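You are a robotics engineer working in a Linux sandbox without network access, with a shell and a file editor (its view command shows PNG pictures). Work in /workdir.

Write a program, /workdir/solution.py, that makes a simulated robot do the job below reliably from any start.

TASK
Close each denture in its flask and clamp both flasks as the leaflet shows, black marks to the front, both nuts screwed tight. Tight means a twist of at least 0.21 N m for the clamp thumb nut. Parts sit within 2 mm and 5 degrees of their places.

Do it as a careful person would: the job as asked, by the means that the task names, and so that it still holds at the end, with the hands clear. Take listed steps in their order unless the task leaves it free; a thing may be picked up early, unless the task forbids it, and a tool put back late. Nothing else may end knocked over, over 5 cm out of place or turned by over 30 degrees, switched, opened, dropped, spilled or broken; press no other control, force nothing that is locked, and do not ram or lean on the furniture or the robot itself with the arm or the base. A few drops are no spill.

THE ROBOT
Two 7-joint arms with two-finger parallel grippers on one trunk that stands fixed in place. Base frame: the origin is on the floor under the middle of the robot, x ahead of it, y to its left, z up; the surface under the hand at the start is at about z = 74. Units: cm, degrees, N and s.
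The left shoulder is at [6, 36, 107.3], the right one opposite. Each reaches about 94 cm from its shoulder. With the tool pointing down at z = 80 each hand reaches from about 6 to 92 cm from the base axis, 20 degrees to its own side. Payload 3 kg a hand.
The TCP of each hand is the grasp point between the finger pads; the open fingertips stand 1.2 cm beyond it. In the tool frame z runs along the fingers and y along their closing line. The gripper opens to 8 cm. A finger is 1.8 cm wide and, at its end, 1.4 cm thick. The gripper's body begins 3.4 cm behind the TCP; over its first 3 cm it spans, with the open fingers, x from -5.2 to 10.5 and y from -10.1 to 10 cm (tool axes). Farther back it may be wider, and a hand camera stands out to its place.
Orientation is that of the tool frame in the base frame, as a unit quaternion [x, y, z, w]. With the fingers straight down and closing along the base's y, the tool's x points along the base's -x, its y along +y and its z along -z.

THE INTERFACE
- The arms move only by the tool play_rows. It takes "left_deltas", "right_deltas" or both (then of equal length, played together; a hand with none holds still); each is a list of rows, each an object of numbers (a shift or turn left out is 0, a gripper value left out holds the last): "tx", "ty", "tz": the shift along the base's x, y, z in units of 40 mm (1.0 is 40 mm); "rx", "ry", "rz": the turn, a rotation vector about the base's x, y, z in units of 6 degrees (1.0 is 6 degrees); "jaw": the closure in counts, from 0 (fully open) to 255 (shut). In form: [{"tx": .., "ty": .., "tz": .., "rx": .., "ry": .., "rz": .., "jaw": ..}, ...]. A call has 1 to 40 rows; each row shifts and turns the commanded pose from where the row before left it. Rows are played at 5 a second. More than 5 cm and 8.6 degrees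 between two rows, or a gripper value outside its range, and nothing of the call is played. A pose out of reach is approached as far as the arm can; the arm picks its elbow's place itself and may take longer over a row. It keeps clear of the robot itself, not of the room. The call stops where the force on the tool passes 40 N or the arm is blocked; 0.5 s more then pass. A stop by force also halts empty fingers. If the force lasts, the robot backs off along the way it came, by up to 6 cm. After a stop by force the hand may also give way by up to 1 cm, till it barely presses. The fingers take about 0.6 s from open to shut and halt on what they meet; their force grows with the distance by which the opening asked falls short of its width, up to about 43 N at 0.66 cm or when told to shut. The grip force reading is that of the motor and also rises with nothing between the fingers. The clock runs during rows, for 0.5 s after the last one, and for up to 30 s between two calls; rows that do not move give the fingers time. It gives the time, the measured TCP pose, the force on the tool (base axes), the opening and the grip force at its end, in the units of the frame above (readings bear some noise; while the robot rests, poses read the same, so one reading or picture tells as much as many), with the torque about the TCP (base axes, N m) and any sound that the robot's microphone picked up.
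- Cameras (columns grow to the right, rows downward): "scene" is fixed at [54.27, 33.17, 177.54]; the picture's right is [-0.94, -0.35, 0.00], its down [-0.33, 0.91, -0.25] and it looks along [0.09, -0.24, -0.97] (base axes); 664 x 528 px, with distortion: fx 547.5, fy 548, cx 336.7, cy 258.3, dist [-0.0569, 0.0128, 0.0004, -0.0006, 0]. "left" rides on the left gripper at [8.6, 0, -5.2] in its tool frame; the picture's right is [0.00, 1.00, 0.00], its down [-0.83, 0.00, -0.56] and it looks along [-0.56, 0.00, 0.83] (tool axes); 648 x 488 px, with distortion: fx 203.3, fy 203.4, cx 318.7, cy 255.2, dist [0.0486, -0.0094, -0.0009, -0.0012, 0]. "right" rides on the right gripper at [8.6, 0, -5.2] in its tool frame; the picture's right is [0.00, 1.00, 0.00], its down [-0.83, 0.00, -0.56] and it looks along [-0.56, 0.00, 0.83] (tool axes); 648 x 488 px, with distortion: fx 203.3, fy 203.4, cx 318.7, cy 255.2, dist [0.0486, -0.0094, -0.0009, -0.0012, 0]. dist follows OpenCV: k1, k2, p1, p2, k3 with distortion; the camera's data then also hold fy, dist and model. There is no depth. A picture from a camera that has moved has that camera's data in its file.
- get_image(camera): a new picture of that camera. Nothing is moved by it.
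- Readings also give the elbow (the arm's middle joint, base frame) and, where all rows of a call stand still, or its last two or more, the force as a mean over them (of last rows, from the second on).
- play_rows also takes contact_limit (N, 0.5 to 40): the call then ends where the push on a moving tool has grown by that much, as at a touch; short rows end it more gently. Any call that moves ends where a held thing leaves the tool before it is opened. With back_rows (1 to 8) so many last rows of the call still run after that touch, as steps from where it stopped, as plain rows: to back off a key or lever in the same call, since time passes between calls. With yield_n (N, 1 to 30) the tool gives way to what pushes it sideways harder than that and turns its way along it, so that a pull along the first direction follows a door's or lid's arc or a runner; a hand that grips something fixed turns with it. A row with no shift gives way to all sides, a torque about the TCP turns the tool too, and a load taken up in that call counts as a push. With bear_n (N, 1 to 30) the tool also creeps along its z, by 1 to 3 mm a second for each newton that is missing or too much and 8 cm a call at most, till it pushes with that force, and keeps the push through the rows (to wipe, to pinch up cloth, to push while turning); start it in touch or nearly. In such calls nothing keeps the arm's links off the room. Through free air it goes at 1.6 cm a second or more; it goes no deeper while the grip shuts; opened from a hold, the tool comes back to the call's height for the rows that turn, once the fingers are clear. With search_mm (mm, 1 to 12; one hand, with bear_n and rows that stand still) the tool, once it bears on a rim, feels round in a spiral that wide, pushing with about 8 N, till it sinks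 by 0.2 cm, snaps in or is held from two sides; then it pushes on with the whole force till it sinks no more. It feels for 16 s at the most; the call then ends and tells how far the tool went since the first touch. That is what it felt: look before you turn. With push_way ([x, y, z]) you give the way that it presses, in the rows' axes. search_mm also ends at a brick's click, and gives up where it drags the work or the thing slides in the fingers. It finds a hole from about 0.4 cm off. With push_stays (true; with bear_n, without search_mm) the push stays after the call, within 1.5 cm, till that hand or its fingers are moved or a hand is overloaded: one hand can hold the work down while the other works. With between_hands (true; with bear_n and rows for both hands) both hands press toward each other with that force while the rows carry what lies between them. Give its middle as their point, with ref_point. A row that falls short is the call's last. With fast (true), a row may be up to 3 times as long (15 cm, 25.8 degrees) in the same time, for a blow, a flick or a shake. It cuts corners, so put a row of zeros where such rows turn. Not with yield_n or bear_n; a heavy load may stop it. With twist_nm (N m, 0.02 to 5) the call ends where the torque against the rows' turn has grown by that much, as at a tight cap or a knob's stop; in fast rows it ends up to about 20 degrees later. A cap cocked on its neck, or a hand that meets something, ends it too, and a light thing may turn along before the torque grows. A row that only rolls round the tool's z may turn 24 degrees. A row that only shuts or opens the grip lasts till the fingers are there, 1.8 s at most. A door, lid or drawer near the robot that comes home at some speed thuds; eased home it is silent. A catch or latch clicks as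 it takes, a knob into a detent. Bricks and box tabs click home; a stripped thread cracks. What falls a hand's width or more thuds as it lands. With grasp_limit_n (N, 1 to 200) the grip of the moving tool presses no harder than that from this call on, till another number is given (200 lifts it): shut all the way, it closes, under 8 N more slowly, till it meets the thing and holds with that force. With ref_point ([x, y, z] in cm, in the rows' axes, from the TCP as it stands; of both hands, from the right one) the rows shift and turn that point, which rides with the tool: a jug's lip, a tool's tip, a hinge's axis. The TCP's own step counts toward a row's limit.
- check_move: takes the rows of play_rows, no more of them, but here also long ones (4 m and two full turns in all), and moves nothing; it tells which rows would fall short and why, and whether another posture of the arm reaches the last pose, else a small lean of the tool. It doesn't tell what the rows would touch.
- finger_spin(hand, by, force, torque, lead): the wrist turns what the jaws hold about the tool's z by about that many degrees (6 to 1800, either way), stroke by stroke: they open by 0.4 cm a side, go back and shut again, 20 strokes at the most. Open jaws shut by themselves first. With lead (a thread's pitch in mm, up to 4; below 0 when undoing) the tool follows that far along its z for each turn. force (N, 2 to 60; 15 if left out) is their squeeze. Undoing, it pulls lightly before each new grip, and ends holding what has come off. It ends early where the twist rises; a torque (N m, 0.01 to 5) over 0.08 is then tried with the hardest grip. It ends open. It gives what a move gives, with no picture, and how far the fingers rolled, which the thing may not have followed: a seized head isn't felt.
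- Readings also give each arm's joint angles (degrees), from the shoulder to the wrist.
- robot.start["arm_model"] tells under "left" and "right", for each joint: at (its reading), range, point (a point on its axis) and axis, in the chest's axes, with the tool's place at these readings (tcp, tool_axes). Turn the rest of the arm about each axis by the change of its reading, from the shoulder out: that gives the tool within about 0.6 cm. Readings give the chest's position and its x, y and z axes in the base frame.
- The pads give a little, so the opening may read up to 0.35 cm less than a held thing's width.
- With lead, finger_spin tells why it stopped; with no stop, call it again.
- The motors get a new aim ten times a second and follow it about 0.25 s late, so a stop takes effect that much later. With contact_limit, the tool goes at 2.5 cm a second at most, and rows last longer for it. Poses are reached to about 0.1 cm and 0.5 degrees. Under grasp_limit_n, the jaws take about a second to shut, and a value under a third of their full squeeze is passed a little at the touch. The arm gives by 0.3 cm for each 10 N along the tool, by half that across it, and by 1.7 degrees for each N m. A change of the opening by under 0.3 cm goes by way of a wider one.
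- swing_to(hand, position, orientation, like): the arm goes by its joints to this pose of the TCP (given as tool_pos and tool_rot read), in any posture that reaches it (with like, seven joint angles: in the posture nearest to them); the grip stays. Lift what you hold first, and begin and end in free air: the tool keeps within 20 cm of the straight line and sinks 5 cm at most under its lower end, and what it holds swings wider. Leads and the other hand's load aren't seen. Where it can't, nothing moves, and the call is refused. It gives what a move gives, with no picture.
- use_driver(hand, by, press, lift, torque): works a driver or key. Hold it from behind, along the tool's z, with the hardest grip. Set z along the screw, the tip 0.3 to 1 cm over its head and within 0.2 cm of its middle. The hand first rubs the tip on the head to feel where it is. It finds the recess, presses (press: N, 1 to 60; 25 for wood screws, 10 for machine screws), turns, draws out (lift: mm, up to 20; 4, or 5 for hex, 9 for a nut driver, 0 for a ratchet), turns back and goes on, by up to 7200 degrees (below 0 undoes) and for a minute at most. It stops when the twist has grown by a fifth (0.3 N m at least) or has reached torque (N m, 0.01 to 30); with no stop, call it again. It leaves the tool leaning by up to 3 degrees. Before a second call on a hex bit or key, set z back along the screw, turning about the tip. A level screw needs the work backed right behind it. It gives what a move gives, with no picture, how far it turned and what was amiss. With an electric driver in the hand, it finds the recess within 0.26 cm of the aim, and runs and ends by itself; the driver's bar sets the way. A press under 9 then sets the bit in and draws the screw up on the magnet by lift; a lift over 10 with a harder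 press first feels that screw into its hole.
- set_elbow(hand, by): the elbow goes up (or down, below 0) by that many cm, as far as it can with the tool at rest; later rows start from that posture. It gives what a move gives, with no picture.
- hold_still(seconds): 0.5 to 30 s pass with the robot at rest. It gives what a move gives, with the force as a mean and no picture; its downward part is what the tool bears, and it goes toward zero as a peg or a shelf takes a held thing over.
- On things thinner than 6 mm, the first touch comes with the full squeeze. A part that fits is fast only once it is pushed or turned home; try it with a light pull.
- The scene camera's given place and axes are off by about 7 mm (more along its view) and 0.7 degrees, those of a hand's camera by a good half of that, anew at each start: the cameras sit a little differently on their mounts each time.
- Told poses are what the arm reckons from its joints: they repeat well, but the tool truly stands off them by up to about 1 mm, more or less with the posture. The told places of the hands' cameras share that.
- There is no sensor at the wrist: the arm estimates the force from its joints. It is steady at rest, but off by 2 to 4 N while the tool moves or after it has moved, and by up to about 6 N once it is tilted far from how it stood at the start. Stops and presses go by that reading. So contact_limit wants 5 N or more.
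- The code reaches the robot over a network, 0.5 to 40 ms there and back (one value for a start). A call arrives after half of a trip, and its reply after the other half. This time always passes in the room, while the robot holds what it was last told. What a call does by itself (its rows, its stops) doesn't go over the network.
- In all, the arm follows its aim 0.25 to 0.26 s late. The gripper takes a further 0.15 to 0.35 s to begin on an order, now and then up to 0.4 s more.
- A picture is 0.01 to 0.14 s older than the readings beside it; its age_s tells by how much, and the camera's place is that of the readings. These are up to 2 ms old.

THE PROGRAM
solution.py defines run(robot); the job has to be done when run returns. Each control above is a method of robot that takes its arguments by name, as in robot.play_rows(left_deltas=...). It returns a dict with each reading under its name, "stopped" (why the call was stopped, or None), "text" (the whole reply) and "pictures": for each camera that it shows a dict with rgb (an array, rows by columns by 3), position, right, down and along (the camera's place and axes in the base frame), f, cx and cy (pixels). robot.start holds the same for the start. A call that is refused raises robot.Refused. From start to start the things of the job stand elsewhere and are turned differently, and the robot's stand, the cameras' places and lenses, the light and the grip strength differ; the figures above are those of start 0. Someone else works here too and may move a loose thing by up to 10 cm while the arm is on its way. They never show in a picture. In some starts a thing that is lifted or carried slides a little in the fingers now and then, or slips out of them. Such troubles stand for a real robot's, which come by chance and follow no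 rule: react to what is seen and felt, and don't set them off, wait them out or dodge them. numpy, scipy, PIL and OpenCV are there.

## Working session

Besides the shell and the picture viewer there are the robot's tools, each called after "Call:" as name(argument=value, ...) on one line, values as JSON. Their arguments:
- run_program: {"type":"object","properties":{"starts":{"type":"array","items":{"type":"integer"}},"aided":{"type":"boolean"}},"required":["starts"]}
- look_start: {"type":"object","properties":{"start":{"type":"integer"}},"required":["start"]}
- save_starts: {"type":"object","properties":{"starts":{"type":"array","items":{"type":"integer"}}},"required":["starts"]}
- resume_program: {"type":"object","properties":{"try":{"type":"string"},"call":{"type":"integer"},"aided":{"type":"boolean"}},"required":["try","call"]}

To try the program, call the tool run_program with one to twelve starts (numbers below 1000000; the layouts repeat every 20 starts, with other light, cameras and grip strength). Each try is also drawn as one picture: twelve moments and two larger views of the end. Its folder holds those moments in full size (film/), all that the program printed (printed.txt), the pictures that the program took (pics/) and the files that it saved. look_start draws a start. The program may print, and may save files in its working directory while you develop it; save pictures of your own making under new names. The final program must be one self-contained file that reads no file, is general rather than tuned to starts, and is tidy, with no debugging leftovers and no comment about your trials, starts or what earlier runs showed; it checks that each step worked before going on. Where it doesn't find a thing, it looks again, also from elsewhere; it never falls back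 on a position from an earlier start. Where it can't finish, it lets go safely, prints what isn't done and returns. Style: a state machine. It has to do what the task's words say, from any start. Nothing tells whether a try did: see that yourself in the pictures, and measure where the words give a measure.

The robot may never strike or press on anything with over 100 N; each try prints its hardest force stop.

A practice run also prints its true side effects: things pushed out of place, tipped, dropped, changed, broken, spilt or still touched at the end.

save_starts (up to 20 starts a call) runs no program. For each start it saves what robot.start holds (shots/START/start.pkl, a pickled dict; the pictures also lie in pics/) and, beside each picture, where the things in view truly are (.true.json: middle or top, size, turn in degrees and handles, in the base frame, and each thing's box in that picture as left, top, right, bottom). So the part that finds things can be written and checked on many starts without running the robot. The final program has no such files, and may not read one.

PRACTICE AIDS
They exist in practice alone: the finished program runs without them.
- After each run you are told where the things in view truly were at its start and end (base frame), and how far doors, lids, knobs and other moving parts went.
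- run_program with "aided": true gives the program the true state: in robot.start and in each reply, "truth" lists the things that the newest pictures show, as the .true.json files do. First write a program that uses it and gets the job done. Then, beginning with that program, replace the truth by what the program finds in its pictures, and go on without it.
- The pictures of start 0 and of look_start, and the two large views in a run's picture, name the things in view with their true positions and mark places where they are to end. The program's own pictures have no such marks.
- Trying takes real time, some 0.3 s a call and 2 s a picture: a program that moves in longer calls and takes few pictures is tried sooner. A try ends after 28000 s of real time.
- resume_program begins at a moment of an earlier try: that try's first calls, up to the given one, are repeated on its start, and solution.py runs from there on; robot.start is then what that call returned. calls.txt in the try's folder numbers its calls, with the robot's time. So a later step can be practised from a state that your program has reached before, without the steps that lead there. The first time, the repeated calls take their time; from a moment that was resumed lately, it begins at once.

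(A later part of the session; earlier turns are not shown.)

```bash
cd /workdir && cat src/b_vision.py
```

```text
# ------------------------------------------------------------------------------------------ vision

FLAT = np.array([1.5, 1.5, 0.02, 0.2, 0.2, 15])       # how far a fit may stray, in the thing's axes
STANDING = np.array([1.5, 1.5, 0.15, 0.3, 0.3, 15])
LEANING = np.array([1.5, 1.5, 0.08, 1.5, 1.5, 15])
LOOSE = np.array([1.5, 1.5, 0.5, 12, 12, 15])
HELD = np.array([0.4, 0.15, 0.1, 1, 4, 1])
SLID = np.array([0.1, 0.15, 0.3, 1, 4, 1])
STACKED = np.array([0.3, 0.3, 0.05, 0.2, 0.2, 1])
THREADED = np.array([0.03, 0.03, 0.3, 0.1, 0.1, 1])
MOUNT = np.array([0.5, 0.5, 0.5, 0.5, 0.5, 0.5])
SHAPE_ERROR = 0.1
CELL = 0.2
WORK_LOW, WORK_HIGH = (46, -48), (100, 50)


@dataclass(eq=False)
class Camera:
    """A hand camera: how it sits off its told place, and the colour that it gives the grey board."""
    pose: np.ndarray = field(default_factory=pose)
    grey: np.ndarray = None


class View:
    """One picture of a hand camera."""

    def __init__(self, picture, camera, tool, opening):
        self.picture, self.camera = picture, camera
        self.told = pose(picture["position"], np.array([picture[key] for key in ("right", "down", "along")]).T)
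        self.image = cv2.GaussianBlur(picture["rgb"].astype(np.float32), (0, 0), 0.7)
        self.free = np.zeros(self.image.shape[:2], np.uint8)
        self.free[4:int(self.project(carry(tool, (2.4, 0, -2.9)))[1]), 4:-4] = 1
        for side in (-1, 1):
            for low, high in (((-1.2, -0.1, -1.4), (1.2, 1.9, 1.5)), ((-1.4, 0.3, -3.2), (1.4, 3.6, -0.8))):
                box = (corners(low, high) + [0, opening / 2, 0]) * [1, side, 1]
                cv2.fillConvexPoly(self.free, cv2.convexHull(self.project(carry(tool, box)).astype(np.int32)), 0)
        if camera.grey is None:
            pixels = self.project(grid((58, -22), (84, 22), BOARD_Z, 1.0))
            camera.grey = np.median(self.sample(pixels)[self.shows(pixels)], axis=0)
        self.image /= camera.grey

    @property
    def pose(self):
        return self.told @ self.camera.pose

    def pixels(self, points):
        """Pixels of points in the camera's frame; far outside the picture for those it can't see."""
        k1, k2, p1, p2, k3 = self.picture["dist"]
        depth = np.maximum(points[..., 2], 1e-3)
        x, y = np.clip(points[..., 0] / depth, -2, 2), np.clip(points[..., 1] / depth, -1.6, 1.6)
        r = x * x + y * y
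        gain = 1 + r * (k1 + r * (k2 + r * k3))
        u = x * gain + 2 * p1 * x * y + p2 * (r + 2 * x * x)
        v = y * gain + 2 * p2 * x * y + p1 * (r + 2 * y * y)
        return np.stack([u * self.picture["f"] + self.picture["cx"], v * self.picture["fy"] + self.picture["cy"]], -1)

    def project(self, points):
        return self.pixels(within(self.pose, points))

    def sample(self, pixels, image=None, mode=cv2.INTER_CUBIC):
        image = self.image if image is None else image
        table = pixels.astype(np.float32).reshape(len(pixels), -1, 2)
        return cv2.remap(image, table, None, mode).reshape(pixels.shape[:-1] + image.shape[2:])

    def shows(self, pixels):
        return self.sample(pixels, self.free, cv2.INTER_NEAREST) > 0

    def sees(self, points, others):
        """Which points are in the picture and hidden neither by the hand nor by other things."""
        seen = self.shows(self.project(points))
        for thing in others:
            start = within(thing.pose, points)
            way = unit(within(thing.pose, self.pose[:3, 3]) - start) + 1e-9
            for low, high in thing.shape.boxes:
                a, b = (low - [0.1, 0.1, 0] - start) / way, (high + [0.1, 0.1, 0] - start) / way
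                seen &= np.maximum(a, b).min(axis=1) < np.maximum(np.minimum(a, b).max(axis=1), 0.25)
        return seen


def grid(low, high, z, step):
    x, y = np.meshgrid(np.arange(low[0], high[0], step), np.arange(low[1], high[1], step))
    return np.stack([x, y, np.full_like(x, z)], axis=-1)


class Match:
    """The edges of a thing, each paired with the nearest clear edge of a picture."""

    def __init__(self, thing, view, scene, width):
        self.thing, self.view = thing, view
        named = thing.shape.edges(within(thing.pose, view.pose[:3, 3]))
        rows = np.vstack(list(named.values()))
        names = np.repeat(list(named), [len(line) for line in named.values()])
        seen = view.sees(carry(thing.pose, rows[:, :3]), [other for other in scene if other is not thing])
        self.points, self.names = rows[seen, :3], names[seen]
        self.usable = len(self.points) >= 8
        if not self.usable:
            return
        pixels = view.project(carry(thing.pose, self.points))
        along = unit(view.project(carry(thing.pose, self.points + 0.01 * rows[seen, 3:])) - pixels)
        self.normals = along[:, ::-1] * [1, -1]
        steps = np.arange(-width - 1.5, width + 1.51, 0.5)
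        line = pixels[:, None] + self.normals[:, None] * steps[:, None]
        colours = sum(view.sample(line + along[:, None] * k) for k in (-1, 0, 1)) / 3
        slope = np.linalg.norm((colours[:, 4:] - colours[:, :-4]) @ thing.shape.channels, axis=2)
        slope /= np.sqrt(colours.mean(axis=(1, 2)).clip(0.2))[:, None]
        peak = (slope[:, 1:-1] >= slope[:, :-2]) & (slope[:, 1:-1] > slope[:, 2:])
        merit = peak * np.minimum(slope[:, 1:-1], np.sqrt(0.3 * slope[:, 1:-1])) * np.exp(-(steps[3:-3] / width) ** 2)
        best, row = merit.argmax(axis=1), np.arange(len(merit))
        a, b, c = slope[row, best], slope[row, best + 1], slope[row, best + 2]
        self.misses = steps[best + 3] + np.clip(0.25 * (a - c) / np.minimum(a - 2 * b + c, -1e-6), -0.25, 0.25)
        self.targets = pixels + self.normals * self.misses[:, None]
        self.weights = np.clip((b - 0.06) / 0.14, 0, 1) * peak[row, best]
        blur = 1 + (SHAPE_ERROR * view.picture["f"] / np.linalg.norm(view.pose[:3, 3] - thing.middle)) ** 2
        self.trust = self.weights * np.where(self.names == "foot", 0.3, 1) / blur    # shadows blur a foot

    def linearised(self):
        """Misses in pixels, and how they change with the thing's pose and with the camera's."""
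        frame = inverse(self.view.pose) @ self.thing.pose
        points = carry(frame, self.points)
        misses = np.sum((self.view.pixels(points) - self.targets) * self.normals, axis=1)
        depth = points[:, 2:]
        slope = np.c_[self.normals, -np.sum(self.normals * points[:, :2] / depth, axis=1)]
        slope *= self.view.picture["f"] / depth
        own = slope @ frame[:3, :3]
        return (misses, np.c_[own, np.radians(np.cross(self.points, own))],
                -np.c_[slope, np.radians(np.cross(points, slope))])


def matches(thing, views, scene, width):
    return [match for match in (Match(thing, view, scene, width) for view in views) if match.usable]


def best_views(thing, views, count=6):
    """The views that show a thing largest."""
    def rank(view):
        share = view.shows(view.project(carry(thing.pose, thing.shape.rim[:, :3]))).mean()
        return share < 0.3, np.linalg.norm(view.pose[:3, 3] - thing.middle)
    return sorted(views, key=rank)[:count]


def fit(slack, views, scene=(), widths=(6, 4, 3, 2, 2), count=6):
    """Move things and cameras (the keys of slack) till the things' edges lie on those of the pictures."""
    slots = {item: slice(6 * i, 6 * i + 6) for i, item in enumerate(slack)}
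    starts = {item: pose() if isinstance(item, Camera) else item.pose for item in slack}
    chosen = {item: best_views(item, views, count) for item in slack if isinstance(item, Thing)}
    stiffness = np.concatenate(list(slack.values())) ** -2.0
    for width in widths:
        pairs = [match for thing in chosen for match in matches(thing, chosen[thing], scene, width)]
        for scale in (width / 2, max(width / 5, 0.5)):
            normal = np.diag(stiffness)
            pull = stiffness * np.concatenate([offset(starts[item], item.pose) for item in slack])
            for match in pairs:
                misses, by_thing, by_camera = match.linearised()
                rows = np.zeros((len(misses), len(pull)))
                rows[:, slots[match.thing]] = by_thing
                if match.view.camera in slots:
                    rows[:, slots[match.view.camera]] = by_camera
                weighted = rows.T * match.trust / (1 + (misses / scale) ** 2)
                normal += weighted @ rows
                pull += weighted @ misses
            step = -np.linalg.solve(normal, pull)
            for item, slot in slots.items():
                item.pose = item.pose @ pose(step[slot][:3], step[slot][3:])


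def support(thing, views, scene=(), count=6):
    """The share of a thing's visible edges that the pictures bear out, by name and in all."""
    pairs = matches(thing, best_views(thing, views, count), scene, 2.5)
    if not pairs:
        return {"all": 0.0}
    names = np.concatenate([match.names for match in pairs])
    good = np.concatenate([match.weights * np.exp(-(match.misses / 1.1) ** 4) for match in pairs])
    return {"all": good.mean(), **{name: good[names == name].mean() for name in set(names)}}


def best_fit(thing, guesses, views, scene, widths):
    """Fit a thing from each of some guesses (pose, slack, doubt) and keep the best; gives its support less its doubt."""
    tries = []
    for thing.pose, slack, doubt in guesses:
        fit({thing: slack}, views, scene, widths)
        tries.append((support(thing, views, scene)["all"] - doubt, thing.pose))
    score, thing.pose = max(tries, key=lambda item: item[0])
    return score


def likeness(colours, name):
    """How well colours (1 is the board's grey) go with a name, from 0 to 1."""
    red, green, blue = np.moveaxis(colours / (colours.mean(axis=-1, keepdims=True) + 0.1), -1, 0)
    value = {"blue": (blue - red) / 0.4 * (blue > 1.1 * green),
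             "yellow": (np.minimum(red, green) - blue) / 0.4,
             "red": (red - green - np.maximum(green - blue, 0)) / 0.4,
             "dark": (0.95 - colours.max(axis=-1)) / 0.3}
    return np.clip(value.get(name, np.ones_like(red)), 0, 1)


class Overhead:
    """Views laid together as if seen from straight above, sharp for what lies at a chosen height."""

    def __init__(self, views, low=WORK_LOW, high=WORK_HIGH):
        self.views, self.low, self.high, self.layers = views, np.array(low), np.array(high), {}

    def layer(self, z):
        """Edge directions (as complex numbers of twice their angle) and colours at a height."""
        z = round(z * 2.5) / 2.5
        if z not in self.layers:
            points = grid(self.low, self.high, z, CELL).astype(np.float32)
            edges, colours, total = 0, 0, 1e-9
            for view in self.views:
                pixels = view.project(points)
                weight = view.shows(pixels) * (20 / np.linalg.norm(points - view.pose[:3, 3], axis=2)) ** 4
                colour = view.sample(pixels, mode=cv2.INTER_LINEAR)
                slope = cv2.Sobel(colour, -1, 1, 0) + 1j * cv2.Sobel(colour, -1, 0, 1)
                square = np.sum(slope ** 2, axis=2)
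                edges = edges + weight * square / (np.abs(square) + 0.8)
                colours, total = colours + weight[..., None] * colour, total + weight
            self.layers[z] = edges / total, colours / total[..., None]
        return self.layers[z]

    def candidates(self, shape, colour, foot_z, count=12):
        """The level poses at which a shape's outline and colour show best, with their scores."""
        edges, colours = self.layer(foot_z + (shape.widest_z or shape.height))
        paint = likeness(colours, colour).astype(np.float32)
        loop = np.vstack([shape.outline, *shape.lines.values()]) if shape is DENTURE else shape.outline
        reach = int(np.linalg.norm(shape.half) / CELL) + 3
        yaws = np.arange(0, max(shape.symmetry, 1), min(10, 35 / shape.half[0]))
        best, best_yaw = np.zeros(paint.shape), np.zeros(paint.shape)
        for yaw in yaws:
            turn = level(0, 0, 0, yaw)
            cells = np.rint(carry(turn, loop[:, :3])[:, :2] / CELL).astype(np.int32) + reach
            kernel = np.zeros((2 * reach + 1,) * 2, complex)
            np.add.at(kernel, (cells[:, 1], cells[:, 0]), -(carry(turn, loop[:, 3:]) @ [1, 1j, 0]) ** 2 / len(loop))
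            score = sum(cv2.filter2D(part(edges).astype(np.float32), -1, cv2.GaussianBlur(part(kernel).copy(), (0, 0), 0.8))
                        for part in (np.real, np.imag))
            if colour:
                inside = cv2.fillConvexPoly(np.zeros(kernel.shape, np.float32), cv2.convexHull(cells), 1)
                score *= cv2.filter2D(paint, -1, inside / inside.sum())
            best_yaw[score > best] = yaw
            best = np.maximum(best, score)
        found = []
        while len(found) < count and best.max() > 0.05:
            row, column = np.unravel_index(best.argmax(), best.shape)
            x, y = self.low + CELL * np.array([column, row])
            found.append((best[row, column], level(x, y, foot_z, best_yaw[row, column])))
            cv2.circle(best, (int(column), int(row)), int(1.5 * shape.half[1] / CELL), 0, -1)
        return found
```

```bash
cd /workdir && cat src/c_scene.py
```

```text
# ------------------------------------------------------------------------------------------- scene

PAINT = {"blue": "blue", "yellow": "yellow", "brass": "", "silver": "", "pink": "red", "red": "red", "black": "dark"}
SURE = 0.5          # share of a thing's edges that must show for it to count as seen
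SEAT_GAP = 0.07     # the parts stand this much higher than their sizes add up to
NEARBY = (10, 6, 4, 3, 2, 2)    # search widths in pixels for a thing that was seen from farther off


def tone(thing, points, views, scene):
    """The typical colour at some points of a thing, glare aside; None if they show nowhere."""
    points = carry(thing.pose, points)
    seen = [view.sample(view.project(points))[view.sees(points, scene)] for view in best_views(thing, views)]
    return np.percentile(np.vstack(seen), 35, axis=0) if sum(map(len, seen)) else None


def metal_tone(part, views, scene):
    return tone(part, corners((-3.9, -1.4, part.shape.height), (3.9, 1.4, part.shape.height)), views, scene)


def right_colour(part, views, scene):
    shape = part.shape
    if part.kind.mark_z:
        colour = metal_tone(part, views, scene)
    elif shape is DENTURE:
        colour = tone(part, corners((-0.4, 0.8, 0.3), (0.4, 1.5, 0.3)), views, scene)
    else:
        colour = tone(part, inset(shape.outline, 0.25, shape.widest_z or shape.height - 0.3)[:, :3], views, scene)
    if colour is None:
        return False
    if part.kind.mark_z:
        return (colour[2] < 0.7 * colour[0]) == (part.colour == "brass") and likeness(colour, "blue") < 0.5
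    if shape is DENTURE and (colour[1] > 0.52 * colour[0]) != (part.colour == "pink"):
        return False
    return colour.max() < 1.15 if shape is NUT else likeness(colour, PAINT[part.colour]) > 0.5


def right_build(part, views, scene):
    """Whether what lies at a flask part's pose is a bottom, a ring or a cover like it, and the same way up."""
    def shows(shape, line, yaw=0):
        probe = Thing("", shape, pose=part.pose @ level(0, 0, part.shape.height - shape.height, yaw))
        return support(probe, views, scene).get(line, 0) > 0.4
    hollow = shows(RING, "inner") or shows(BOTTOM, "inner")
    if part.toppled:
        holes = tone(part, [(x, 0, part.shape.height) for x in (-PIN_X, PIN_X)], views, scene)
        on_pins = tilt(part.pose) > 5 and holes is not None and holes[0] < 0.6 * metal_tone(part, views, scene)[0]
        return on_pins and hollow == (part.kind is RING)
    if shows(BOTTOM, "cavity") or shows(BOTTOM, "cavity", 180):
        return part.shape is BOTTOM
    return part.shape is (RING if hollow else COVER)


def front_evidence(thing, views, scene):
    """Above 0 if the pictures put the thing's front on its -y side, below 0 if on the other."""
    line = {BOTTOM: "cavity", BASE: "arrow"}.get(thing.shape)
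    if line:
        ahead, reverse = (support(Thing("", thing.shape, pose=thing.pose @ level(0, 0, 0, yaw)), views, scene)
                          for yaw in (0, 180))
        return 10 * (ahead.get(line, 0) - reverse.get(line, 0))
    total = 0.0
    for view, side in itertools.product(views, (-1, 1)):
        wall = carry(thing.pose, [[[x, side * thing.shape.half[1], thing.shape.mark_z + z]
                                   for x in (-0.5, 0, 0.5, -2.3, -1.9, -1.5, 1.5, 1.9, 2.3)]
                                  for z in (-0.25, 0, 0.25)])
        pixels = view.project(wall)
        along, up = unit(pixels[1, 2] - pixels[1, 0]), pixels[2, 1] - pixels[0, 1]
        height = abs(along[0] * up[1] - along[1] * up[0])
        if height > 0.8 and side * within(thing.pose, view.pose[:3, 3])[1] > 4 and view.sees(wall[1], scene).all():
            middle, *beside = view.sample(pixels)[..., 0].reshape(3, 3, 3).mean(axis=2).T
            darkness = (0.87 - np.min(middle / np.mean(beside, axis=0))) / 0.2
            total -= side * min(height - 0.5, 2) * np.clip(darkness, -0.7 * min(np.mean(beside), 1), 1.5)
    return total


def squared(hold, shape):
    """A part's pose in the tool frame, once the fingers have centred and squared it."""
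    middle = carry(hold, UP * shape.height / 2) * [1, 0, 1]
    y, z = np.array([0, np.sign(hold[1, 1]) if shape.symmetry else 1, 0]), unit(hold[:3, 2] * [1, 0, 1])
    return pose(middle - z * shape.height / 2, np.c_[np.cross(y, z), y, z])


class Scene:
    """Where the board, the clamp base and the parts are, as far as the pictures have shown."""

    def __init__(self):
        self.board = Thing("parts board", BOARD)
        self.base = Thing("clamp base", BASE, "blue")
        self.parts = [Thing(f"{colour} {name}", shape, colour) for colour, name, shape in (
            ("brass", "flask bottom", BOTTOM), ("pink", "denture", DENTURE), ("brass", "flask ring", RING),
            ("brass", "flask cover", COVER), ("silver", "flask bottom", BOTTOM), ("red", "denture", DENTURE),
            ("silver", "flask ring", RING), ("silver", "flask cover", COVER), ("blue", "press bar", BAR),
            ("yellow", "spring", SPRING), ("yellow", "spring", SPRING), ("black", "nut", NUT), ("black", "nut", NUT))]
        self.aside = np.zeros(3)    # how far the base has been pushed from its place

    @property
    def home(self):
        return shifted(self.base.pose, -self.aside)

    def clamp(self):
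        return [self.base] + [part for part in self.parts if part.placed]

    def known(self, but=None):
        return [thing for thing in (self.base, *self.parts) if thing.pose is not None and thing is not but]

    def todo(self):
        return [part for part in self.parts if not part.placed]

    def loose(self):
        return [part for part in self.todo() if part.pose is not None]

    def pegs(self):
        return [Thing("peg", PEG, pose=self.board.pose @ pose(place)) for place in PEG_PLACES]

    def seat_height(self, part):
        """The height of a part's foot over the base's when all is clamped."""
        below = [other.kind for other in self.parts[:self.parts.index(part)]]
        stack = sum(shape.height for shape in below if shape.mark_z or shape is BAR)
        return BASE.height + SEAT_GAP + stack + {DENTURE: -DENTURE.sinks, NUT: SPRING.height}.get(part.kind, 0)

    def seats(self, part):
        """The poses at which a part may be put into the clamp."""
        base, z = self.home, POST_TOP - THREAD_START if part.kind is NUT else self.seat_height(part)
        if part.kind.symmetry:
            return [base @ level(0, 0, z, yaw) for yaw in ((0, 180) if part.kind is BAR else (0,))]
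        used = [within(base, twin.middle)[0] for twin in self.clamp() if twin.kind is part.kind and twin is not part]
        return [base @ pose((x, 0, z)) for x in (-POST_X, POST_X) if all(abs(x - other) > 2 for other in used)]

    def seated(self, part):
        """Whether a part's pose is that of a seat. Only the first part has nothing to centre it, so it must be nearer."""
        points = part.shape.outline[:, :3] if part.shape.symmetry else np.zeros((1, 3))
        for seat in () if part.toppled else self.seats(part):
            errors = carry(part.pose, points) - carry(seat, points) - self.aside
            if errors[:, 2].max() < 0.32 and np.hypot(*errors.T[:2]).max() < (0.25 if part is self.parts[0] else 0.6):
                return errors[:, 2].min() > -1.5 and np.ptp(errors[:, 2]) < 0.35 and tilt(part.pose) < 9
        return False

    def move_base(self, where):
        """Give the base a new pose, and take along what is on it."""
        for part in self.parts:
            if part.placed:
                part.pose = where @ inverse(self.base.pose) @ part.pose
        self.base.pose = where

    def inside_board(self, points):
        """How far points lie inside the board's edge."""
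        return np.min(BOARD.half - np.abs(within(self.board.pose, points)[..., :2]), axis=-1)

    def ground(self, points, margin=0.0):
        return np.where(self.inside_board(points) > -margin, BOARD_Z, TABLE_Z)

    def taken(self, part):
        """Whether a part's foot would be inside or under another thing."""
        foot = carry(part.pose, 0.5 * UP)
        return any(np.all(within(thing.pose, foot) * [[1, 1, 1], [-1, -1, 1]] < (*thing.shape.half, thing.shape.height))
                   for thing in self.known(part) if not (thing.placed and thing.shape is DENTURE))

    def burdens(self, part):
        """The loose parts that lie on a part."""
        found = set()
        for other in set(self.loose()) - {part}:
            points = within(part.pose, carry(other.pose, other.shape.balls[:, :3]))
            if np.any(np.all(np.abs(points[:, :2]) < part.shape.half - 0.35, axis=1) & (points[:, 2] > part.shape.height)):
                found.add(other)
        return found

    def rests(self, shape, guess):
        """Guesses at how a part lies at about a pose: flat, on its pins, or leaning on the board's edge."""
        flat = level(*guess[:2, 3], self.ground(guess[:3, 3], 0.5), heading(guess[:3, 0]))
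        if shape is not shape.upright and shape.upright.mark_z:
            roll = np.degrees(PIN_HEIGHT / shape.half[1])
            return [(flat @ pose(PIN_HEIGHT * UP, (side * roll, 0, 0)), LEANING, 0) for side in (-1, 1)]
        depth = self.inside_board(flat[:3, 3])
        depths = self.inside_board(carry(flat, shape.outline[:, :3]))
        ways = [(flat, FLAT, 0)]
        if depth < 0.5 and depths.max() > -0.2 and depths.min() < -1.5:
            inward = unit(np.array([self.inside_board(flat[:3, 3] + 0.01 * axis) - depth for axis in np.eye(3)]))
            slope = (BOARD_Z - TABLE_Z) / -depths.min()
            lean = pose(turn=np.cross(inward, UP) * np.degrees(np.arcsin(slope)))
            ways.append((pose((*flat[:2, 3], BOARD_Z + slope * depth), (lean @ flat)[:3, :3]), LEANING, 0))
        return ways

    def refine(self, part, views, widths=NEARBY):
        """Fit a loose part, at rest on the ground unless the pictures say otherwise; gives how sure that is."""
        scene, start = self.known(part), part.pose
        free_score, free = best_fit(part, [(start, LOOSE, 0.1)], views, scene, widths), part.pose
        score = best_fit(part, self.rests(part.shape, free) + self.rests(part.shape, start), views, scene, widths)
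        if free_score > score:
            score, part.pose = free_score, part.pose if close_to(free, part.pose, 0.5, 5) else free
        return score if score > SURE else 0.0

    def sits(self, part, views):
        """Whether the pictures show a placed part in its seat."""
        seat = part.pose
        score = best_fit(part, [(seat, STANDING, 0), (seat, LOOSE, 0.05)], views, self.known(part), NEARBY[1:])
        sits, part.pose = score > 0.4 and self.seated(part), seat
        return sits

    def recognise(self, part, views):
        """Whether what lies at a part's pose is no other known thing, and has the part's colour and build."""
        scene = self.known(part)
        if self.taken(part) or not right_colour(part, views, scene):
            return False
        return not part.kind.mark_z or right_build(part, views, scene)

    def orient(self, thing, views):
        """Turn a thing's frame so that its front is where the pictures so far put it."""
        if thing.shape.mark_z or thing is self.base:
            thing.front += front_evidence(thing, views, self.known(thing))
            if thing.front < 0:
                thing.pose, thing.front = thing.pose @ level(0, 0, 0, 180), -thing.front

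    def search(self, part, shape, overhead, heights, leans=((0, 0, 0),)):
        """The best match for a part of some shape with its foot at about one of some heights: (score, shape, pose)."""
        views, tried, best = overhead.views, [], (0.0, shape.upright, None)
        guesses = [guess for z in heights for guess in overhead.candidates(shape, PAINT[part.colour], z)]
        for _, guess in sorted(guesses, key=lambda item: -item[0]):
            part.shape, part.pose = shape, guess
            if self.taken(part) or any(np.linalg.norm(guess[:3, 3] - other) < 1.5 for other in tried):
                continue
            tried.append(guess[:3, 3])
            for lean in leans:
                part.pose, part.front = guess @ pose(turn=lean), 0.0
                if shape is BOTTOM or len(leans) > 1:
                    fit({part: LOOSE}, views, self.known(part))
                    self.orient(part, views)
                score = self.refine(part, views, NEARBY[1:])
                if score > best[0] and self.recognise(part, views):
                    best = score, shape, part.pose
            if best[0] > SURE + 0.15 or len(tried) == 8:
                break
        return best

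    def find(self, part, overhead, astray=False):
        """Search for a part on the ground or, if it is astray, on other things; its pose is None if it isn't there."""
        if astray:
            top = max(thing.pose[2, 3] + thing.shape.height for thing in self.clamp())
            leans = ((0, 0, 0), (16, 0, 0), (-16, 0, 0), (0, 14, 0), (0, -14, 0))
            matches = [self.search(part, part.kind, overhead, (BOARD_Z + 0.8, BOARD_Z + 2, top, top + 0.8), leans)]
        else:
            shapes = [shape for shape in (part.kind, TOPPLED.get(part.kind)) if shape]
            matches = [self.search(part, shape, overhead, (BOARD_Z, TABLE_Z)) for shape in shapes]
        _, part.shape, part.pose = max(matches, key=lambda match: match[0])
        part.front = 0.0
        if part.pose is not None:
            self.orient(part, overhead.views)
        return part.pose is not None

    def spot_base(self, views):
        """Search for the base all over, without fitting it."""
        for _, guess in Overhead(views).candidates(BASE, "blue", BOARD_Z, 1):
            self.move_base(aligned(guess, guess if self.base.pose is None else self.base.pose))
        return self.base.pose is not None

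    def find_clamp(self, views):
        """Find the base; the first time also the board, and with the base how the cameras sit on their mounts."""
        if self.board.pose is not None:
            return self.measure_base(views) or self.spot_base(views) and self.measure_base(views)
        if not self.spot_base(views):
            return False
        cameras = {view.camera: MOUNT for view in views}
        for camera in cameras:
            camera.pose = pose()
        fit({self.base: FLAT, **cameras}, views, widths=(12, 10, 8, 6, 4, 3, 2, 2), count=20)
        if support(self.base, views)["all"] > SURE:
            self.orient(self.base, views)
            for _, guess in Overhead(views).candidates(BOARD, "", TABLE_Z, 1):
                self.board.pose = aligned(guess, self.base.pose)
                fit({self.board: FLAT}, views, [self.base], count=20)
                self.board.pose = level(*self.board.pose[:2, 3], TABLE_Z, heading(self.board.pose[:3, 0]))
        return self.board.pose is not None

    def find_parts(self, views):
        """Confirm the loose parts and the one placed last, or search for them anew; gives those that are missing."""
        for part in self.clamp()[1:][-1:]:
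            part.placed = self.sits(part, views)
        overhead = Overhead(views)
        before = {part: (part.shape, part.pose) for part in sorted(self.todo(), key=lambda part: -part.kind.half[0])}
        for part in before:
            part.pose = None
        for part, (_, part.pose) in before.items():
            if part.pose is not None and not (self.refine(part, views, NEARBY[1:]) and self.recognise(part, views)):
                part.pose = None
        lost = [part for part in before if part.pose is None and not self.find(part, overhead)]
        for part in sorted(lost, key=lambda part: before[part][1] is not None):
            part.shape, part.pose = before[part]
            if part.pose is None or not self.burdens(part):
                self.find(part, overhead, astray=True)
        return [part for part in lost if part.pose is None]

    def measure_hold(self, part, tool, hold, view):
        """A held part's pose in the tool frame; the fingers may have squared it, and it may have slid down in them."""
        down = tool[:3, :3] @ unit(-tool[2, :3] * [1, 0, 1])
        square = squared(hold, part.shape)
        guesses = [(tool @ square, HELD, 0), (tool @ hold, HELD, 0.02)]
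        guesses += [(tool @ pose(turn=(0, pitch, 0)) @ square, HELD, 0.05) for pitch in (-7, 7)]
        guesses += [(shifted(tool @ square, slide * down), SLID, 0.08) for slide in (0.35, 0.7, 1.05)]
        if best_fit(part, guesses, [view], self.known(part), NEARBY) < 0.4:
            part.pose = tool @ square
        return inverse(tool) @ part.pose

    def measure_base(self, views, height=BASE.height):
        """Fit the base anew, true to the pictures at some height over its foot; gives whether it is there."""
        probe, others = Thing("", BASE, pose=self.base.pose), self.known(self.base)
        fit({probe: STANDING}, views, others, NEARBY)
        shares = support(probe, views, others)
        there = max(shares["all"], shares.get("posts", 0) - 0.2) > SURE
        if there:
            self.move_base(level(*carry(probe.pose, height * UP)[:2], BOARD_Z, heading(probe.pose[:3, 0])))
        return there

    def measure_stack(self, view):
        """The pose of a base on which the topmost flask part would stand exactly in its place."""
        for top in [part for part in self.clamp() if part.kind.mark_z][-1:]:
            top.pose = self.base.pose @ pose(self.seat_height(top) * UP)
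            fit({top: STACKED}, [view], self.known(top), NEARBY[2:])
            if support(top, [view], self.known(top))["all"] > SURE:
                return level(*top.middle[:2], BOARD_Z, heading(top.pose[:3, 0]))
        return self.base.pose

    def measure_nut(self, nut, view):
        """Centre a nut on its post and fit its height."""
        x, _, z = within(self.base.pose, nut.pose[:3, 3])
        nut.pose = self.base.pose @ pose((np.sign(x) * POST_X, 0, z))
        fit({nut: THREADED}, [view], self.known(nut))
```

```bash
cd /workdir && cat src/d_plan.py
```

```text
# ---------------------------------------------------------------------------------------- planning

DOWN = pose(turn=(0, 180, 0))
UPPER_ARM, FOREARM, WRIST_REACH = 32.7, 39.3, 71.75
WRIST_BACK, WRIST_ASIDE = 20.0, 8.8
HAND_BOXES = [((-2.4, -10.3, -6.0), (2.4, 10.3, -3.4)), ((-3.0, -10.3, -16.0), (3.0, 10.3, -6.0)),  # body
              ((-5.3, -1.8, -8.5), (-3.0, 1.8, -4.3)),                                              # plug
              ((6.8, -1.3, -7.1), (10.6, 1.3, -3.4)), ((3.0, -0.4, -10.0), (8.6, 0.4, -7.4))]       # camera, stalk
CLUTTER_Z = 77.6    # the tray and the shirts beyond the board's ends
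CARRY_Z = 81.0      # a held part passes over the others
CLEAR_Z = 96.0      # the fingertips pass over the posts
STALK_ROLL = 7.0    # takes the camera's stalk past a post


def attitude(yaw=0.0, pitch=0.0, roll=0.0):
    """A tool pose at the origin; pitch lowers the camera, roll lifts a finger."""
    return pose(turn=Rotation.from_euler("ZXY", [yaw, roll, -pitch], degrees=True).as_matrix()) @ DOWN


def tip_drop(pitch):
    """How far the lowest edge of a fingertip lies under the TCP."""
    return 1.2 * np.cos(np.radians(pitch)) + 0.9 * abs(np.sin(np.radians(pitch)))


# Tool poses about a fingertip edge that pulls along +x, each with its opening and its lean over the part:
# the shut fingers' broad side, their narrow side, or the far finger of the open hand.
HOOKS = [(attitude(0, -lean) @ pose((0.9, 0, -1.2)), 0.0, lean) for lean in (0, 15, 25, 32, 38, 44, 50)]
HOOKS += [(pose(tip_drop(pitch) * UP) @ attitude(90 * side, pitch) @ pose((0, 1.4 * side, 0)), 0.0, 0)
          for pitch in (0, 17, -30, -45) for side in (1, -1)]
HOOKS += [(attitude(90 * side, 0, lean * side) @ pose((0, -4 * side, -1.2)), 8.0, lean)
          for lean in (0, 4, 8, 12) for side in (1, -1)]
# The same for one finger that pushes the base's end, with the hand leaning back from the post.
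PUSH_OPENING = 4.0
PUSHERS = [attitude(0, 11) @ pose((0.9, side * (PUSH_OPENING / 2 + 0.7), -1.2)) for side in (1, -1)]


def hand_boxes(opening):
    inner = opening / 2
    finger = np.array([((-0.9, inner, -1.0), (0.9, inner + 1.4, 1.2)), ((-1.1, inner + 0.2, -3.4), (1.1, inner + 2.7, -1.0))])
    return np.concatenate([finger, finger * [1, -1, 1], HAND_BOXES])


def box_distances(points, boxes):
    """Distance of each point from the nearest of some boxes."""
    outside = np.abs(points[:, None] - boxes.mean(axis=1)) - np.abs(boxes[:, 1] - boxes[:, 0]) / 2
    return np.sqrt(np.sum(np.maximum(outside, 0) ** 2, axis=2).min(axis=1))


class Obstacles:
    """Things as they stand now, as a cloud of balls. Hands come from above, so what overhangs counts down to the ground."""

    def __init__(self, things):
        self.things, clouds = list(things), []
        for thing in self.things:
            balls = np.c_[carry(thing.pose, thing.shape.balls[:, :3]), thing.shape.balls[:, 3]]
            drops = np.arange(3, thing.middle[2] - BOARD_Z, 3) if thing.shape in ON_POSTS else ()
            clouds.append(np.vstack([balls, *(balls[::2] - (0, 0, drop, 0) for drop in drops)]))
        self.points, self.radii = np.vstack(clouds)[:, :3], np.vstack(clouds)[:, 3]
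        self.owners = np.repeat(np.arange(len(clouds)), [len(cloud) for cloud in clouds])

    def nearer(self, distances, margin):
        return {self.things[i] for i in np.unique(self.owners[distances - self.radii < margin])}

    def near_part(self, shape, where, margin):
        return self.nearer(box_distances(within(where, self.points), np.array(shape.boxes)), margin)


class ArmModel:
    """Reach and bulk of one arm."""

    def __init__(self, hand, start):
        self.side = SIDE[hand]
        self.shoulder = np.add(start["chest position"], start["arm_model"][hand]["point"][0])

    def wrist(self, tools, rounds=0):
        """The wrist joint's place and the way from it to the tool's axis: for a straight arm, refined for a bent one."""
        axis, tip = tools[..., :3, 2], tools[..., :3, 3]
        aside = across(tip - self.shoulder, axis)
        for _ in range(rounds):
            aside = unit(aside + across(self.forearm(tip - WRIST_BACK * axis - WRIST_ASIDE * aside), axis))
        return tip - WRIST_BACK * axis - WRIST_ASIDE * aside, aside

    def forearm(self, wrist, bow=12):
        """The forearm's way where it meets the wrist (or, without its bow, from the elbow, which stays up and a bit out)."""
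        length = np.clip(np.linalg.norm(wrist - self.shoulder, axis=-1, keepdims=True), 20, WRIST_REACH)
        way = unit(wrist - self.shoulder)
        up = across(UP + 0.23 * self.side * np.cross(UP, way), way)
        dip = np.arccos((length ** 2 + FOREARM ** 2 - UPPER_ARM ** 2) / (2 * length * FOREARM)) + np.radians(bow)
        return np.cos(dip) * way - np.sin(dip) * up

    def bend(self, tools):
        """The sine of the tool's angle under the forearm; below 0 the wrist would have to flip over."""
        return np.sum(tools[..., :3, 2] * across(-UP, self.forearm(self.wrist(tools)[0])), axis=-1)

    def twist(self, tools):
        """The last joint's angle from the middle of its range."""
        x, y, _ = np.einsum("...i,...ij->j...", self.wrist(tools)[1], tools[..., :3, :3])
        return wrapped(heading((-x, -y)) + 45 * self.side)

    def stretch(self, tools):
        return np.linalg.norm(self.wrist(tools)[0] - self.shoulder, axis=-1)

    def reaches(self, tools, spare=0.0):
        return ((self.stretch(tools) < WRIST_REACH - spare) & (np.abs(self.twist(tools)) < 156 - 10 * spare)
                & (self.bend(tools) > spare / 5 - 0.05))

    def strain(self, tools):
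        """A cost for coming near the ends of reach, twist and bend."""
        stretch, twist = self.stretch(tools), np.abs(self.twist(tools))
        excesses = (stretch - 69, 6 * (stretch - 71.2), (twist - 135) / 5, twist / 200, 20 * (0.25 - self.bend(tools)))
        return np.maximum(excesses, 0).sum(axis=0)

    def reachable(self, tool):
        """A pose, drawn toward the shoulder if the arm is too short for it."""
        return shifted(tool, max(self.stretch(tool) - WRIST_REACH, 0) * 1.2 * unit((self.shoulder - tool[:3, 3]) * [1, 1, 0]))

    def route(self, start, goal, step=3.5, turn=7.0):
        """Poses from one to another, turning the way round that the last joint allows."""
        ends = []
        for tool in (start, goal):
            lean = unit(np.cross(-UP, tool[:3, 2])) * (180 - tilt(tool))
            yaw = heading(-(pose(turn=-lean) @ tool)[:3, 0])
            middle = heading(tool[:3, 3] - self.shoulder) - 45 * self.side + self.twist(tool)
            ends.append(np.r_[tool[:3, 3], lean, wrapped(yaw, middle)])
        change = ends[1] - ends[0]
        count = int(max(np.linalg.norm(change[:3]) / step, np.linalg.norm(change[3:]) / turn)) + 1
        return [pose(state[:3], state[3:6]) @ attitude(state[6]) for state in np.linspace(*ends, count + 1)]

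    def limb_distances(self, tool, points):
        """Distance of each point from wrist and forearm, taken as rods."""
        wrist, aside = self.wrist(tool, 3)
        back, inner = -self.forearm(wrist, 0), self.side * np.cross(tool[:3, 2], aside)
        rods = [(carry(tool, (0, 0, -14.5)), carry(tool, (0, 0, -23)), 4.5), (carry(tool, (0, 0, -20)), wrist, 5.0),
                (wrist, wrist + 8 * inner, 6.0), (wrist + 8.5 * inner, wrist + 20 * back + 4 * inner, 5.0),
                (wrist + 18 * back, wrist + FOREARM * back, 6.0)]
        distances = np.inf
        for a, b, radius in rods:
            share = np.clip((points - a) @ (b - a) / np.sum((b - a) ** 2), 0, 1)
            distances = np.minimum(distances, np.linalg.norm(points - a - share[:, None] * (b - a), axis=1) - radius)
        return distances

    def hits(self, tool, opening, obstacles, margin):
        """The things that hand or arm would come too near."""
        distances = box_distances(within(tool, obstacles.points), hand_boxes(opening))
        return obstacles.nearer(np.minimum(distances, self.limb_distances(tool, obstacles.points)), margin)

    def crowding(self, tool, obstacles):
        """A cost for leaving the arm little room, since it picks its elbow's place itself."""
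        return 10 * max(2.5 - np.min(self.limb_distances(tool, obstacles.points) - obstacles.radii), 0)


@dataclass
class Plan:
    """A way to move a thing: a grasp, or a stroke of a fingertip that ends at a second tool pose."""
    cost: float
    part: Thing
    arm: ArmModel
    tool: np.ndarray
    opening: float
    end: np.ndarray = None
    blockers: set = frozenset()
    trail: list = ()          # the poses through which a stroke takes the thing
    direct: bool = False      # the same grasp can take the part to its seat

    def among(self, plans):
        return any(plan.arm is self.arm and np.abs(plan.tool - self.tool).max() < 0.12 for plan in plans)


def grips_on(shape):
    """Tool poses in a part's frame, each with its cost and opening."""
    width = 2 * shape.half[1]
    if shape.symmetry:
        turns, rolls = (0, 180), (0, 4, -4) + ((9, -9) if shape.height > 1.5 else ())
        shifts = [shape.grip_x] + [side * x for x in (1.6, 2.8, 4.4) if x < shape.half[0] - 1.5 for side in (1, -1)]
        asides = (0, (7.2 - width) / 2, (width - 7.2) / 2)
    else:
        turns, rolls, shifts, asides = range(0, 360, 10), (0,), (0, -0.45, -0.9), (0,)
    for turn, pitch, roll in itertools.product(turns, (0, 12, -12, -22, -30, -38, -45), rolls):
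        rise = shape.half[1] * np.tan(np.radians(abs(roll)))
        height = min(shape.tip_z, max(shape.height - 0.9 - 2 * rise, 0.1)) + tip_drop(pitch) + rise * (1 + 2.2 / shape.half[1])
        for shift, aside in itertools.product(shifts, asides):
            if not shape.symmetry and shift < -0.5 and pitch > -35:
                continue
            sunk = 0 if shape.symmetry else min(-shift / 2, shape.tip_z - 0.15)
            grip = level(0, 0, height - sunk, turn) @ pose((-shift, aside, 0)) @ attitude(0, pitch, roll)
            cost = abs(pitch) / 5 + 2 * abs(roll) / shape.height + 6 * abs(shift - shifts[0]) / shape.half[0] + 6 * bool(aside)
            yield cost, grip, 8.0 if aside else min(width + 1.6, 8.0)
            if not aside:
                yield cost + 2, grip, width + 0.7
            if not aside and not roll and not pitch and shape is shape.upright:
                for bite in (0.55, 0.12):
                    yield cost + 6 / bite, shifted(grip, (shape.height - bite + 1.2 - height) * UP), width + 1.2


class Planner:
    """Finds grasps, pulls, parking places, placing poses and ways that the arms can take without collision."""

    def __init__(self, scene, arms):
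        self.scene, self.arms = scene, arms
        self.grips = {shape: [np.array(column) for column in zip(*grips_on(shape))]
                      for shape in {part.shape for part in scene.parts}.union(TOPPLED.values())}
        self.refused = []   # plans that were tried or that the arm can't carry out
        self.bad_spots = []  # parking places that the held part couldn't be brought to
        self.lane = []      # poses between which the base is to slide

    def obstacles(self, part):
        return Obstacles(self.scene.known(part) + self.scene.pegs())

    def clamp_at(self, shift):
        return [Thing(thing.name, thing.shape, pose=shifted(thing.pose, shift)) for thing in self.scene.clamp()]

    def obstacles_at_turn(self, part):
        """All things but a part, once the base is in its place and the parts before that one are on it."""
        scene = self.scene
        earlier = scene.parts[:scene.parts.index(part)]
        clamp = self.clamp_at(-scene.aside)
        clamp += [Thing(thing.name, thing.kind, pose=seat)
                  for thing in earlier if not thing.placed for seat in scene.seats(thing)]
        return Obstacles(clamp + [thing for thing in scene.loose() if thing not in (*earlier, part)] + scene.pegs())

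    def clears_ground(self, tool, opening):
        boxes = hand_boxes(opening)
        own = (boxes[:, :1] + corners((0, 0, 0), (1, 1, 1)) * np.diff(boxes, axis=1)).reshape(-1, 3)
        points = carry(tool, own)
        beyond = np.abs(within(self.scene.board.pose, points)[:, 0]) > BOARD.half[0] + 3
        ground = np.where(beyond, CLUTTER_Z, self.scene.ground(points, 0.3))
        return np.all(points[:, 2] > ground + np.where(own[:, 2] > -2, 0.03, 0.4))

    def way(self, arm, goal):
        """Poses over the hand and over a goal, at the lowest level at which hand and load can cross."""
        obstacles = None if self.scene.board.pose is None else self.obstacles(arm.held)
        for z in np.arange(CARRY_Z if obstacles else CLEAR_Z, CLEAR_Z + 5, 1.5):
            ends = [arm.reachable(raised(tool, max(z, tool[2, 3]))) for tool in (arm.tool, goal)]
            if not obstacles or not any(arm.hits(tool, arm.opening, obstacles, 1.0)
                                        or arm.held and obstacles.near_part(arm.held.shape, tool @ arm.hold, 1.0)
                                        for tool in arm.route(*ends, step=1.5, turn=5)):
                break
        return ends

    def entry(self, part, seat, tool):
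        """For a tool pose at a seat, the poses on the way in: in front of the clamp, then over the seat."""
        height = within(self.scene.base.pose, seat[:3, 3])[2]
        over = shifted(tool, UP * (POST_TOP + 0.7 - height if part.shape in ON_POSTS else 1.9))
        return shifted(over, -(2 * part.shape.half[1] + 1.5) * self.scene.base.pose[:3, 1]), over

    def placing(self, arm, part, hold, obstacles, spare=0.0):
        """The best way to bring a part, held in some way, to a seat: (cost, seat, pose at which it is let go)."""
        shape = part.shape
        if shape is NUT and tilt(DOWN @ hold) > 5:
            return None
        rolls = (0, 4, STALK_ROLL) if shape.mark_z or shape is DENTURE else (0,)
        turns = (0,) if shape.symmetry else range(0, 360, 30)
        leans = [pose((0, 0, shape.half[1] * np.sin(np.radians(roll))), (roll, 0, turn)) for roll in rolls for turn in turns]
        seats, goals = map(np.array, zip(*[(seat, seat @ lean) for seat in self.scene.seats(part) for lean in leans]))
        tools = goals @ inverse(hold)
        costs = np.resize(rolls, len(tools)) + arm.strain(tools) + arm.stretch(tools) / 20
        stack = {thing for thing in obstacles.things if thing.shape is shape and not shape.symmetry
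                 or thing.shape.mark_z and np.linalg.norm((thing.pose - self.scene.home)[:2, 3]) < 1}
        for i in sorted(np.flatnonzero(arm.reaches(tools, spare)), key=costs.__getitem__):
            front, over = self.entry(part, seats[i], tools[i])
            if not any(arm.hits(tool, 2 * shape.half[1] + 1.2, obstacles, 0.05 + spare / 2) - stack
                       for tool in (tools[i], *np.linspace(over, front, 6))):
                return costs[i], seats[i], goals[i]
        return None

    def grasp(self, part, where, obstacles, movable=(), direct=None, spare=0.0):
        """The best grasp on a part at a pose; direct asks for (True) or prefers (False) one that can also place it."""
        oddities, grips, openings = self.grips[part.shape]
        tools, options = where @ grips, []
        for arm in self.arms:
            costs = oddities + arm.strain(tools) + 20 * (direct is False) * (oddities > 2)
            usable = arm.reaches(tools, spare) & ((oddities <= 2) | (not direct))
            options += [(Plan(costs[i], part, arm, tools[i], openings[i]), oddities[i]) for i in np.flatnonzero(usable)]
        best, later = None, None if direct is None else self.obstacles_at_turn(part)
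        for plan, oddity in sorted(options, key=lambda option: option[0].cost):
            if best and plan.cost >= best.cost:
                break
            if plan.among(self.refused) or not self.clears_ground(plan.tool, plan.opening):
                continue
            plan.blockers = plan.arm.hits(plan.tool, plan.opening, obstacles, 0.3 + spare)
            if not plan.blockers <= set(movable):
                continue
            plan.cost += 100 * len(plan.blockers) + plan.arm.crowding(plan.tool, obstacles)
            if direct is not None and oddity <= 2 and not part.toppled:
                placing = self.placing(plan.arm, part, inverse(plan.tool) @ where, later, 0.2)
                plan.cost += placing[0] if placing else 20
                plan.direct = bool(placing)
            if (plan.direct or not direct) and (best is None or plan.cost < best.cost):
                best = plan
        return best

    def pull(self, part, obstacles, movable):
        """The best way to hook a fingertip behind a part and draw it to where it can be grasped."""
        options = []
        for (catch, gap, way), length in itertools.product(self.catches(part), (3, 5, 8)):
            trail = self.trail(part, catch, direction(way), length)
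            swept = set().union(*(obstacles.near_part(part.shape, where, 0.1) for where in trail[::-2]))
            if not swept <= set(movable):
                continue
            hook = part.pose @ level(*catch, way - heading(part.pose[:3, 0]))
            draw = (length + 0.3) * direction(way) + (carry(trail[-1], catch)[2] - hook[2, 3]) * UP
            for arm, (turned, opening, lean) in itertools.product(self.arms, HOOKS):
                back = gap + max(part.shape.height - catch[2], 0.5) * np.tan(np.radians(lean))
                tool = hook @ pose((-back, 0, 0)) @ turned
                if arm.reaches(tool) and arm.reaches(shifted(tool, draw)):
                    cost = 40 + length + tilt(DOWN @ tool) / 5 + arm.strain(tool)
                    options.append(Plan(cost, part, arm, tool, opening, shifted(tool, draw), swept, trail))
        best, outcomes = None, {}
        for plan in sorted(options, key=lambda option: option.cost + 100 * len(option.blockers)):
            if best and plan.cost + 100 * len(plan.blockers) >= best.cost:
                break
            tools = (plan.tool, plan.end, (plan.tool + plan.end) / 2)
            if plan.among(self.refused) or not all(self.clears_ground(tool, plan.opening) for tool in tools):
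                continue
            plan.blockers = plan.blockers.union(*(plan.arm.hits(tool, plan.opening, obstacles, 0.3) for tool in tools))
            if not plan.blockers <= set(movable):
                continue
            if id(plan.trail) not in outcomes:
                outcomes[id(plan.trail)] = self.grasp(part, plan.trail[-1], obstacles, movable, spare=0.5)
            outcome = outcomes[id(plan.trail)]
            if outcome:
                plan.cost += outcome.cost + 100 * len(plan.blockers - outcome.blockers)
                plan.cost += max(plan.arm.crowding(tool, obstacles) for tool in tools)
                if best is None or plan.cost < best.cost:
                    best = plan
        return best

    @staticmethod
    def catches(part):
        """Points to pull at (a pin, the far wall, a small part's middle), each with the finger's gap and a heading."""
        shape = part.shape
        for x, way in itertools.product((-PIN_X, PIN_X), range(105, 256, 15)) if shape.mark_z else ():
            yield np.array([x, 0, shape.height + 0.12]), PIN_R + 0.3, way
        for way in range(90, 271, 30) if shape.half[0] < 3 else ():
            yield 0.15 * UP, np.max(-shape.outline[:, :3] @ (direction(way) @ part.pose[:3, :3])) + 0.4, way
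        for end, side in itertools.product((-1, 1), (-1, 1)) if shape.half[0] > 3 else ():
            if side * part.pose[0, 1] > 0.3:
                yield np.array([end * (shape.half[0] - 2), side * shape.half[1], 0.3]), 0.4, heading(-side * part.pose[:3, 1])

    def trail(self, part, catch, way, length):
        """The poses through which a part swings when a point near its end is drawn along a way."""
        point, yaw, poses = carry(part.pose, catch), heading(part.pose[:3, 0]), []
        for _ in range(length):
            pivot = point - 1.65 * catch[0] * direction(yaw)
            point = point + way
            yaw = heading(catch[0] * (point - pivot)) if catch[0] else yaw
            poses.append(self.scene.rests(part.shape, level(*point, yaw) @ pose(-catch))[-1][0])
        return poses

    def free_spots(self, arm, waiting, margin):
        """Poses on the board at which the held part can be set down: near ones with room round them first."""
        shape, board, now = arm.held.shape, self.scene.board.pose, self.obstacles(arm.held)
        limit = BOARD.half - (max(shape.half[0] - 1, 2.2), 2.2)
        spots = carry(board, grid(-limit, limit + 0.1, BOARD.height, 1.6).reshape(-1, 3))
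        room = np.linalg.norm(spots[:, None, :2] - now.points[:, :2], axis=2).min(axis=1) - shape.half[1]
        spots, room = spots[room > margin], room[room > margin]
        costs = np.linalg.norm(spots - arm.tool[:3, 3], axis=1) / 5 - np.minimum(room, 5)
        costs += sum(2 * np.maximum(16 - np.linalg.norm(other.middle - spots, axis=1), 0) for other in waiting)
        costs += sum(4 * np.maximum(6 - np.linalg.norm(spot - spots, axis=1), 0) for spot in self.bad_spots)
        places = np.tile([level(0, 0, 0, yaw) for yaw in range(0, 360, 30)], (len(spots), 1, 1))
        places[:, :3, 3] = np.repeat(spots, 12, axis=0)
        tools = places @ inverse(arm.hold)
        costs = np.repeat(costs, 12) + arm.strain(tools) + np.abs(arm.twist(tools) - arm.twist(arm.tool)) / 60
        for i in sorted(np.flatnonzero(arm.reaches(tools, 0.5)), key=costs.__getitem__):
            if not (self.in_lane(shape, places[i], self.lane, 4) or now.near_part(shape, places[i], margin)
                    or arm.hits(tools[i], 2 * shape.half[1] + 1.2, now, 0.5)) and self.clears_ground(shifted(tools[i], UP), 8.0):
                yield places[i]

    def parking(self, arm, waiting):
        """Where to set the held part down: away from waiting parts and, if possible, ready to go to its seat."""
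        part, later, fallbacks, tried = arm.held, self.obstacles_at_turn(arm.held), [], set()
        for where in itertools.chain(self.free_spots(arm, waiting, 1.2), self.free_spots(arm, waiting, 0.6)):
            key = (where if part.shape.symmetry else where[:, 3]).tobytes()
            if key not in tried:
                tried.add(key)
                if self.grasp(part, where, later, direct=True, spare=0.5):
                    return where
                if len(fallbacks) < 30:
                    plan = self.grasp(part, where, later, self.scene.loose(), spare=0.3)
                    fallbacks.append((plan.cost if plan else np.inf, where))
        return min(fallbacks, key=lambda fallback: fallback[0], default=(0, None))[1]

    @staticmethod
    def in_lane(shape, where, lane, run_up):
        """Whether a part lies where the base slides between some poses, or within a run-up of that."""
        if not lane:
            return False
        along, aside, _ = within(lane[0], carry(where, shape.outline[:, :3])).T
        stops = [within(lane[0], stop[:3, 3])[0] for stop in lane]
        beyond = np.maximum(min(stops) - along, along - max(stops)) - BASE.half[0]
        return np.any((beyond < run_up) & (np.abs(aside) < BASE.half[1] + 0.2 * run_up))

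    def slides(self, lengths):
        """Plans to push the base along itself by one of some lengths, the best first."""
        base, plans = self.scene.base, []
        clamp, around = Obstacles(self.scene.clamp()), Obstacles(self.scene.loose() + self.scene.pegs())
        for length, arm, pusher in itertools.product(lengths, self.arms, PUSHERS):
            ahead = base.pose @ level(0, 0, 0, 180 * (length < 0))
            tool, touch, end = (ahead @ pose((x - BASE.half[0], 0, 1)) @ pusher for x in (-0.5, 0, abs(length) + 0.9))
            if arm.reaches(tool) and arm.reaches(end) and not arm.hits(shifted(touch, UP), PUSH_OPENING, clamp, 0.2):
                lane = [base.pose, base.pose @ pose((length, 0, 0))]
                blockers = {thing for thing in around.things if self.in_lane(thing.shape, thing.pose, lane, 1.5)}
                blockers |= arm.hits(tool, PUSH_OPENING, around, 0.3)
                cost = 15 * len(clamp.things) + abs(length) + arm.strain(end) + 8 * len(blockers)
                plans.append(Plan(cost, base, arm, tool, PUSH_OPENING, end, blockers, lane))
        return sorted((plan for plan in plans if not plan.among(self.refused)), key=lambda plan: plan.cost)

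    def stranded(self, parts):
        """Those of some parts that can't be grasped where they lie once the clamp is being filled."""
        return [part for part in parts if not self.grasp(part, part.pose, self.obstacles_at_turn(part), self.scene.loose())]

    def taking(self, part, obstacles, movable, direct=None):
        return self.grasp(part, part.pose, obstacles, movable, direct) or self.pull(part, obstacles, movable)

    def first_move(self, part, movable, direct=None):
        """The plan to begin with to get at a part: its own, or that for a part in its way."""
        movable, obstacles = movable - {part}, self.obstacles(part)
        if burdens := self.scene.burdens(part) & movable:
            return self.first_move(min(burdens, key=self.scene.parts.index), movable)
        while (plan := self.taking(part, obstacles, movable, direct)) and plan.blockers:
            blocker = min(plan.blockers, key=self.scene.parts.index)
            if first := self.first_move(blocker, movable):
                return first
            movable = movable - {blocker}
        return plan

    def first_slide(self, slides):
        """The plan to begin with to slide the base in one of some ways: the push, or that for a part in its lane."""
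        scene, loose = self.scene, self.scene.loose()
        for slide in slides:
            moves = [self.first_move(part, set(loose)) for part in loose if part in slide.blockers]
            if slide.blockers <= set(loose) and all(moves):
                self.lane = [scene.base.pose, scene.home, slide.trail[-1]]
                return moves[0] if moves else slide
        return None

    def first_fetch(self, part):
        """The plan to begin with to get at a stranded part, with the base slid aside if that is easier."""
        scene, loose = self.scene, set(self.scene.loose()) - {part}
        along, others = scene.base.pose[:3, 0], [*loose, *scene.pegs()]
        unhindered, here = (self.taking(part, Obstacles(others + clamp), loose) for clamp in ([], scene.clamp()))
        least, worthwhile = here.cost if here else np.inf, []
        for slide in self.slides(np.arange(-21, 22, 3) - scene.aside @ along) if unhindered else ():
            if part in slide.blockers or slide.cost + unhindered.cost >= least:
                continue
            shift = (slide.trail[-1] - scene.base.pose)[:3, 3]
            plan = self.taking(part, Obstacles(others + self.clamp_at(shift - 0.8 * along) + self.clamp_at(shift + 0.8 * along)), loose)
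            if plan and slide.cost + plan.cost < least:
                least, worthwhile = slide.cost + plan.cost, [slide] + worthwhile
        return self.first_slide(worthwhile) or self.first_move(part, loose)
```

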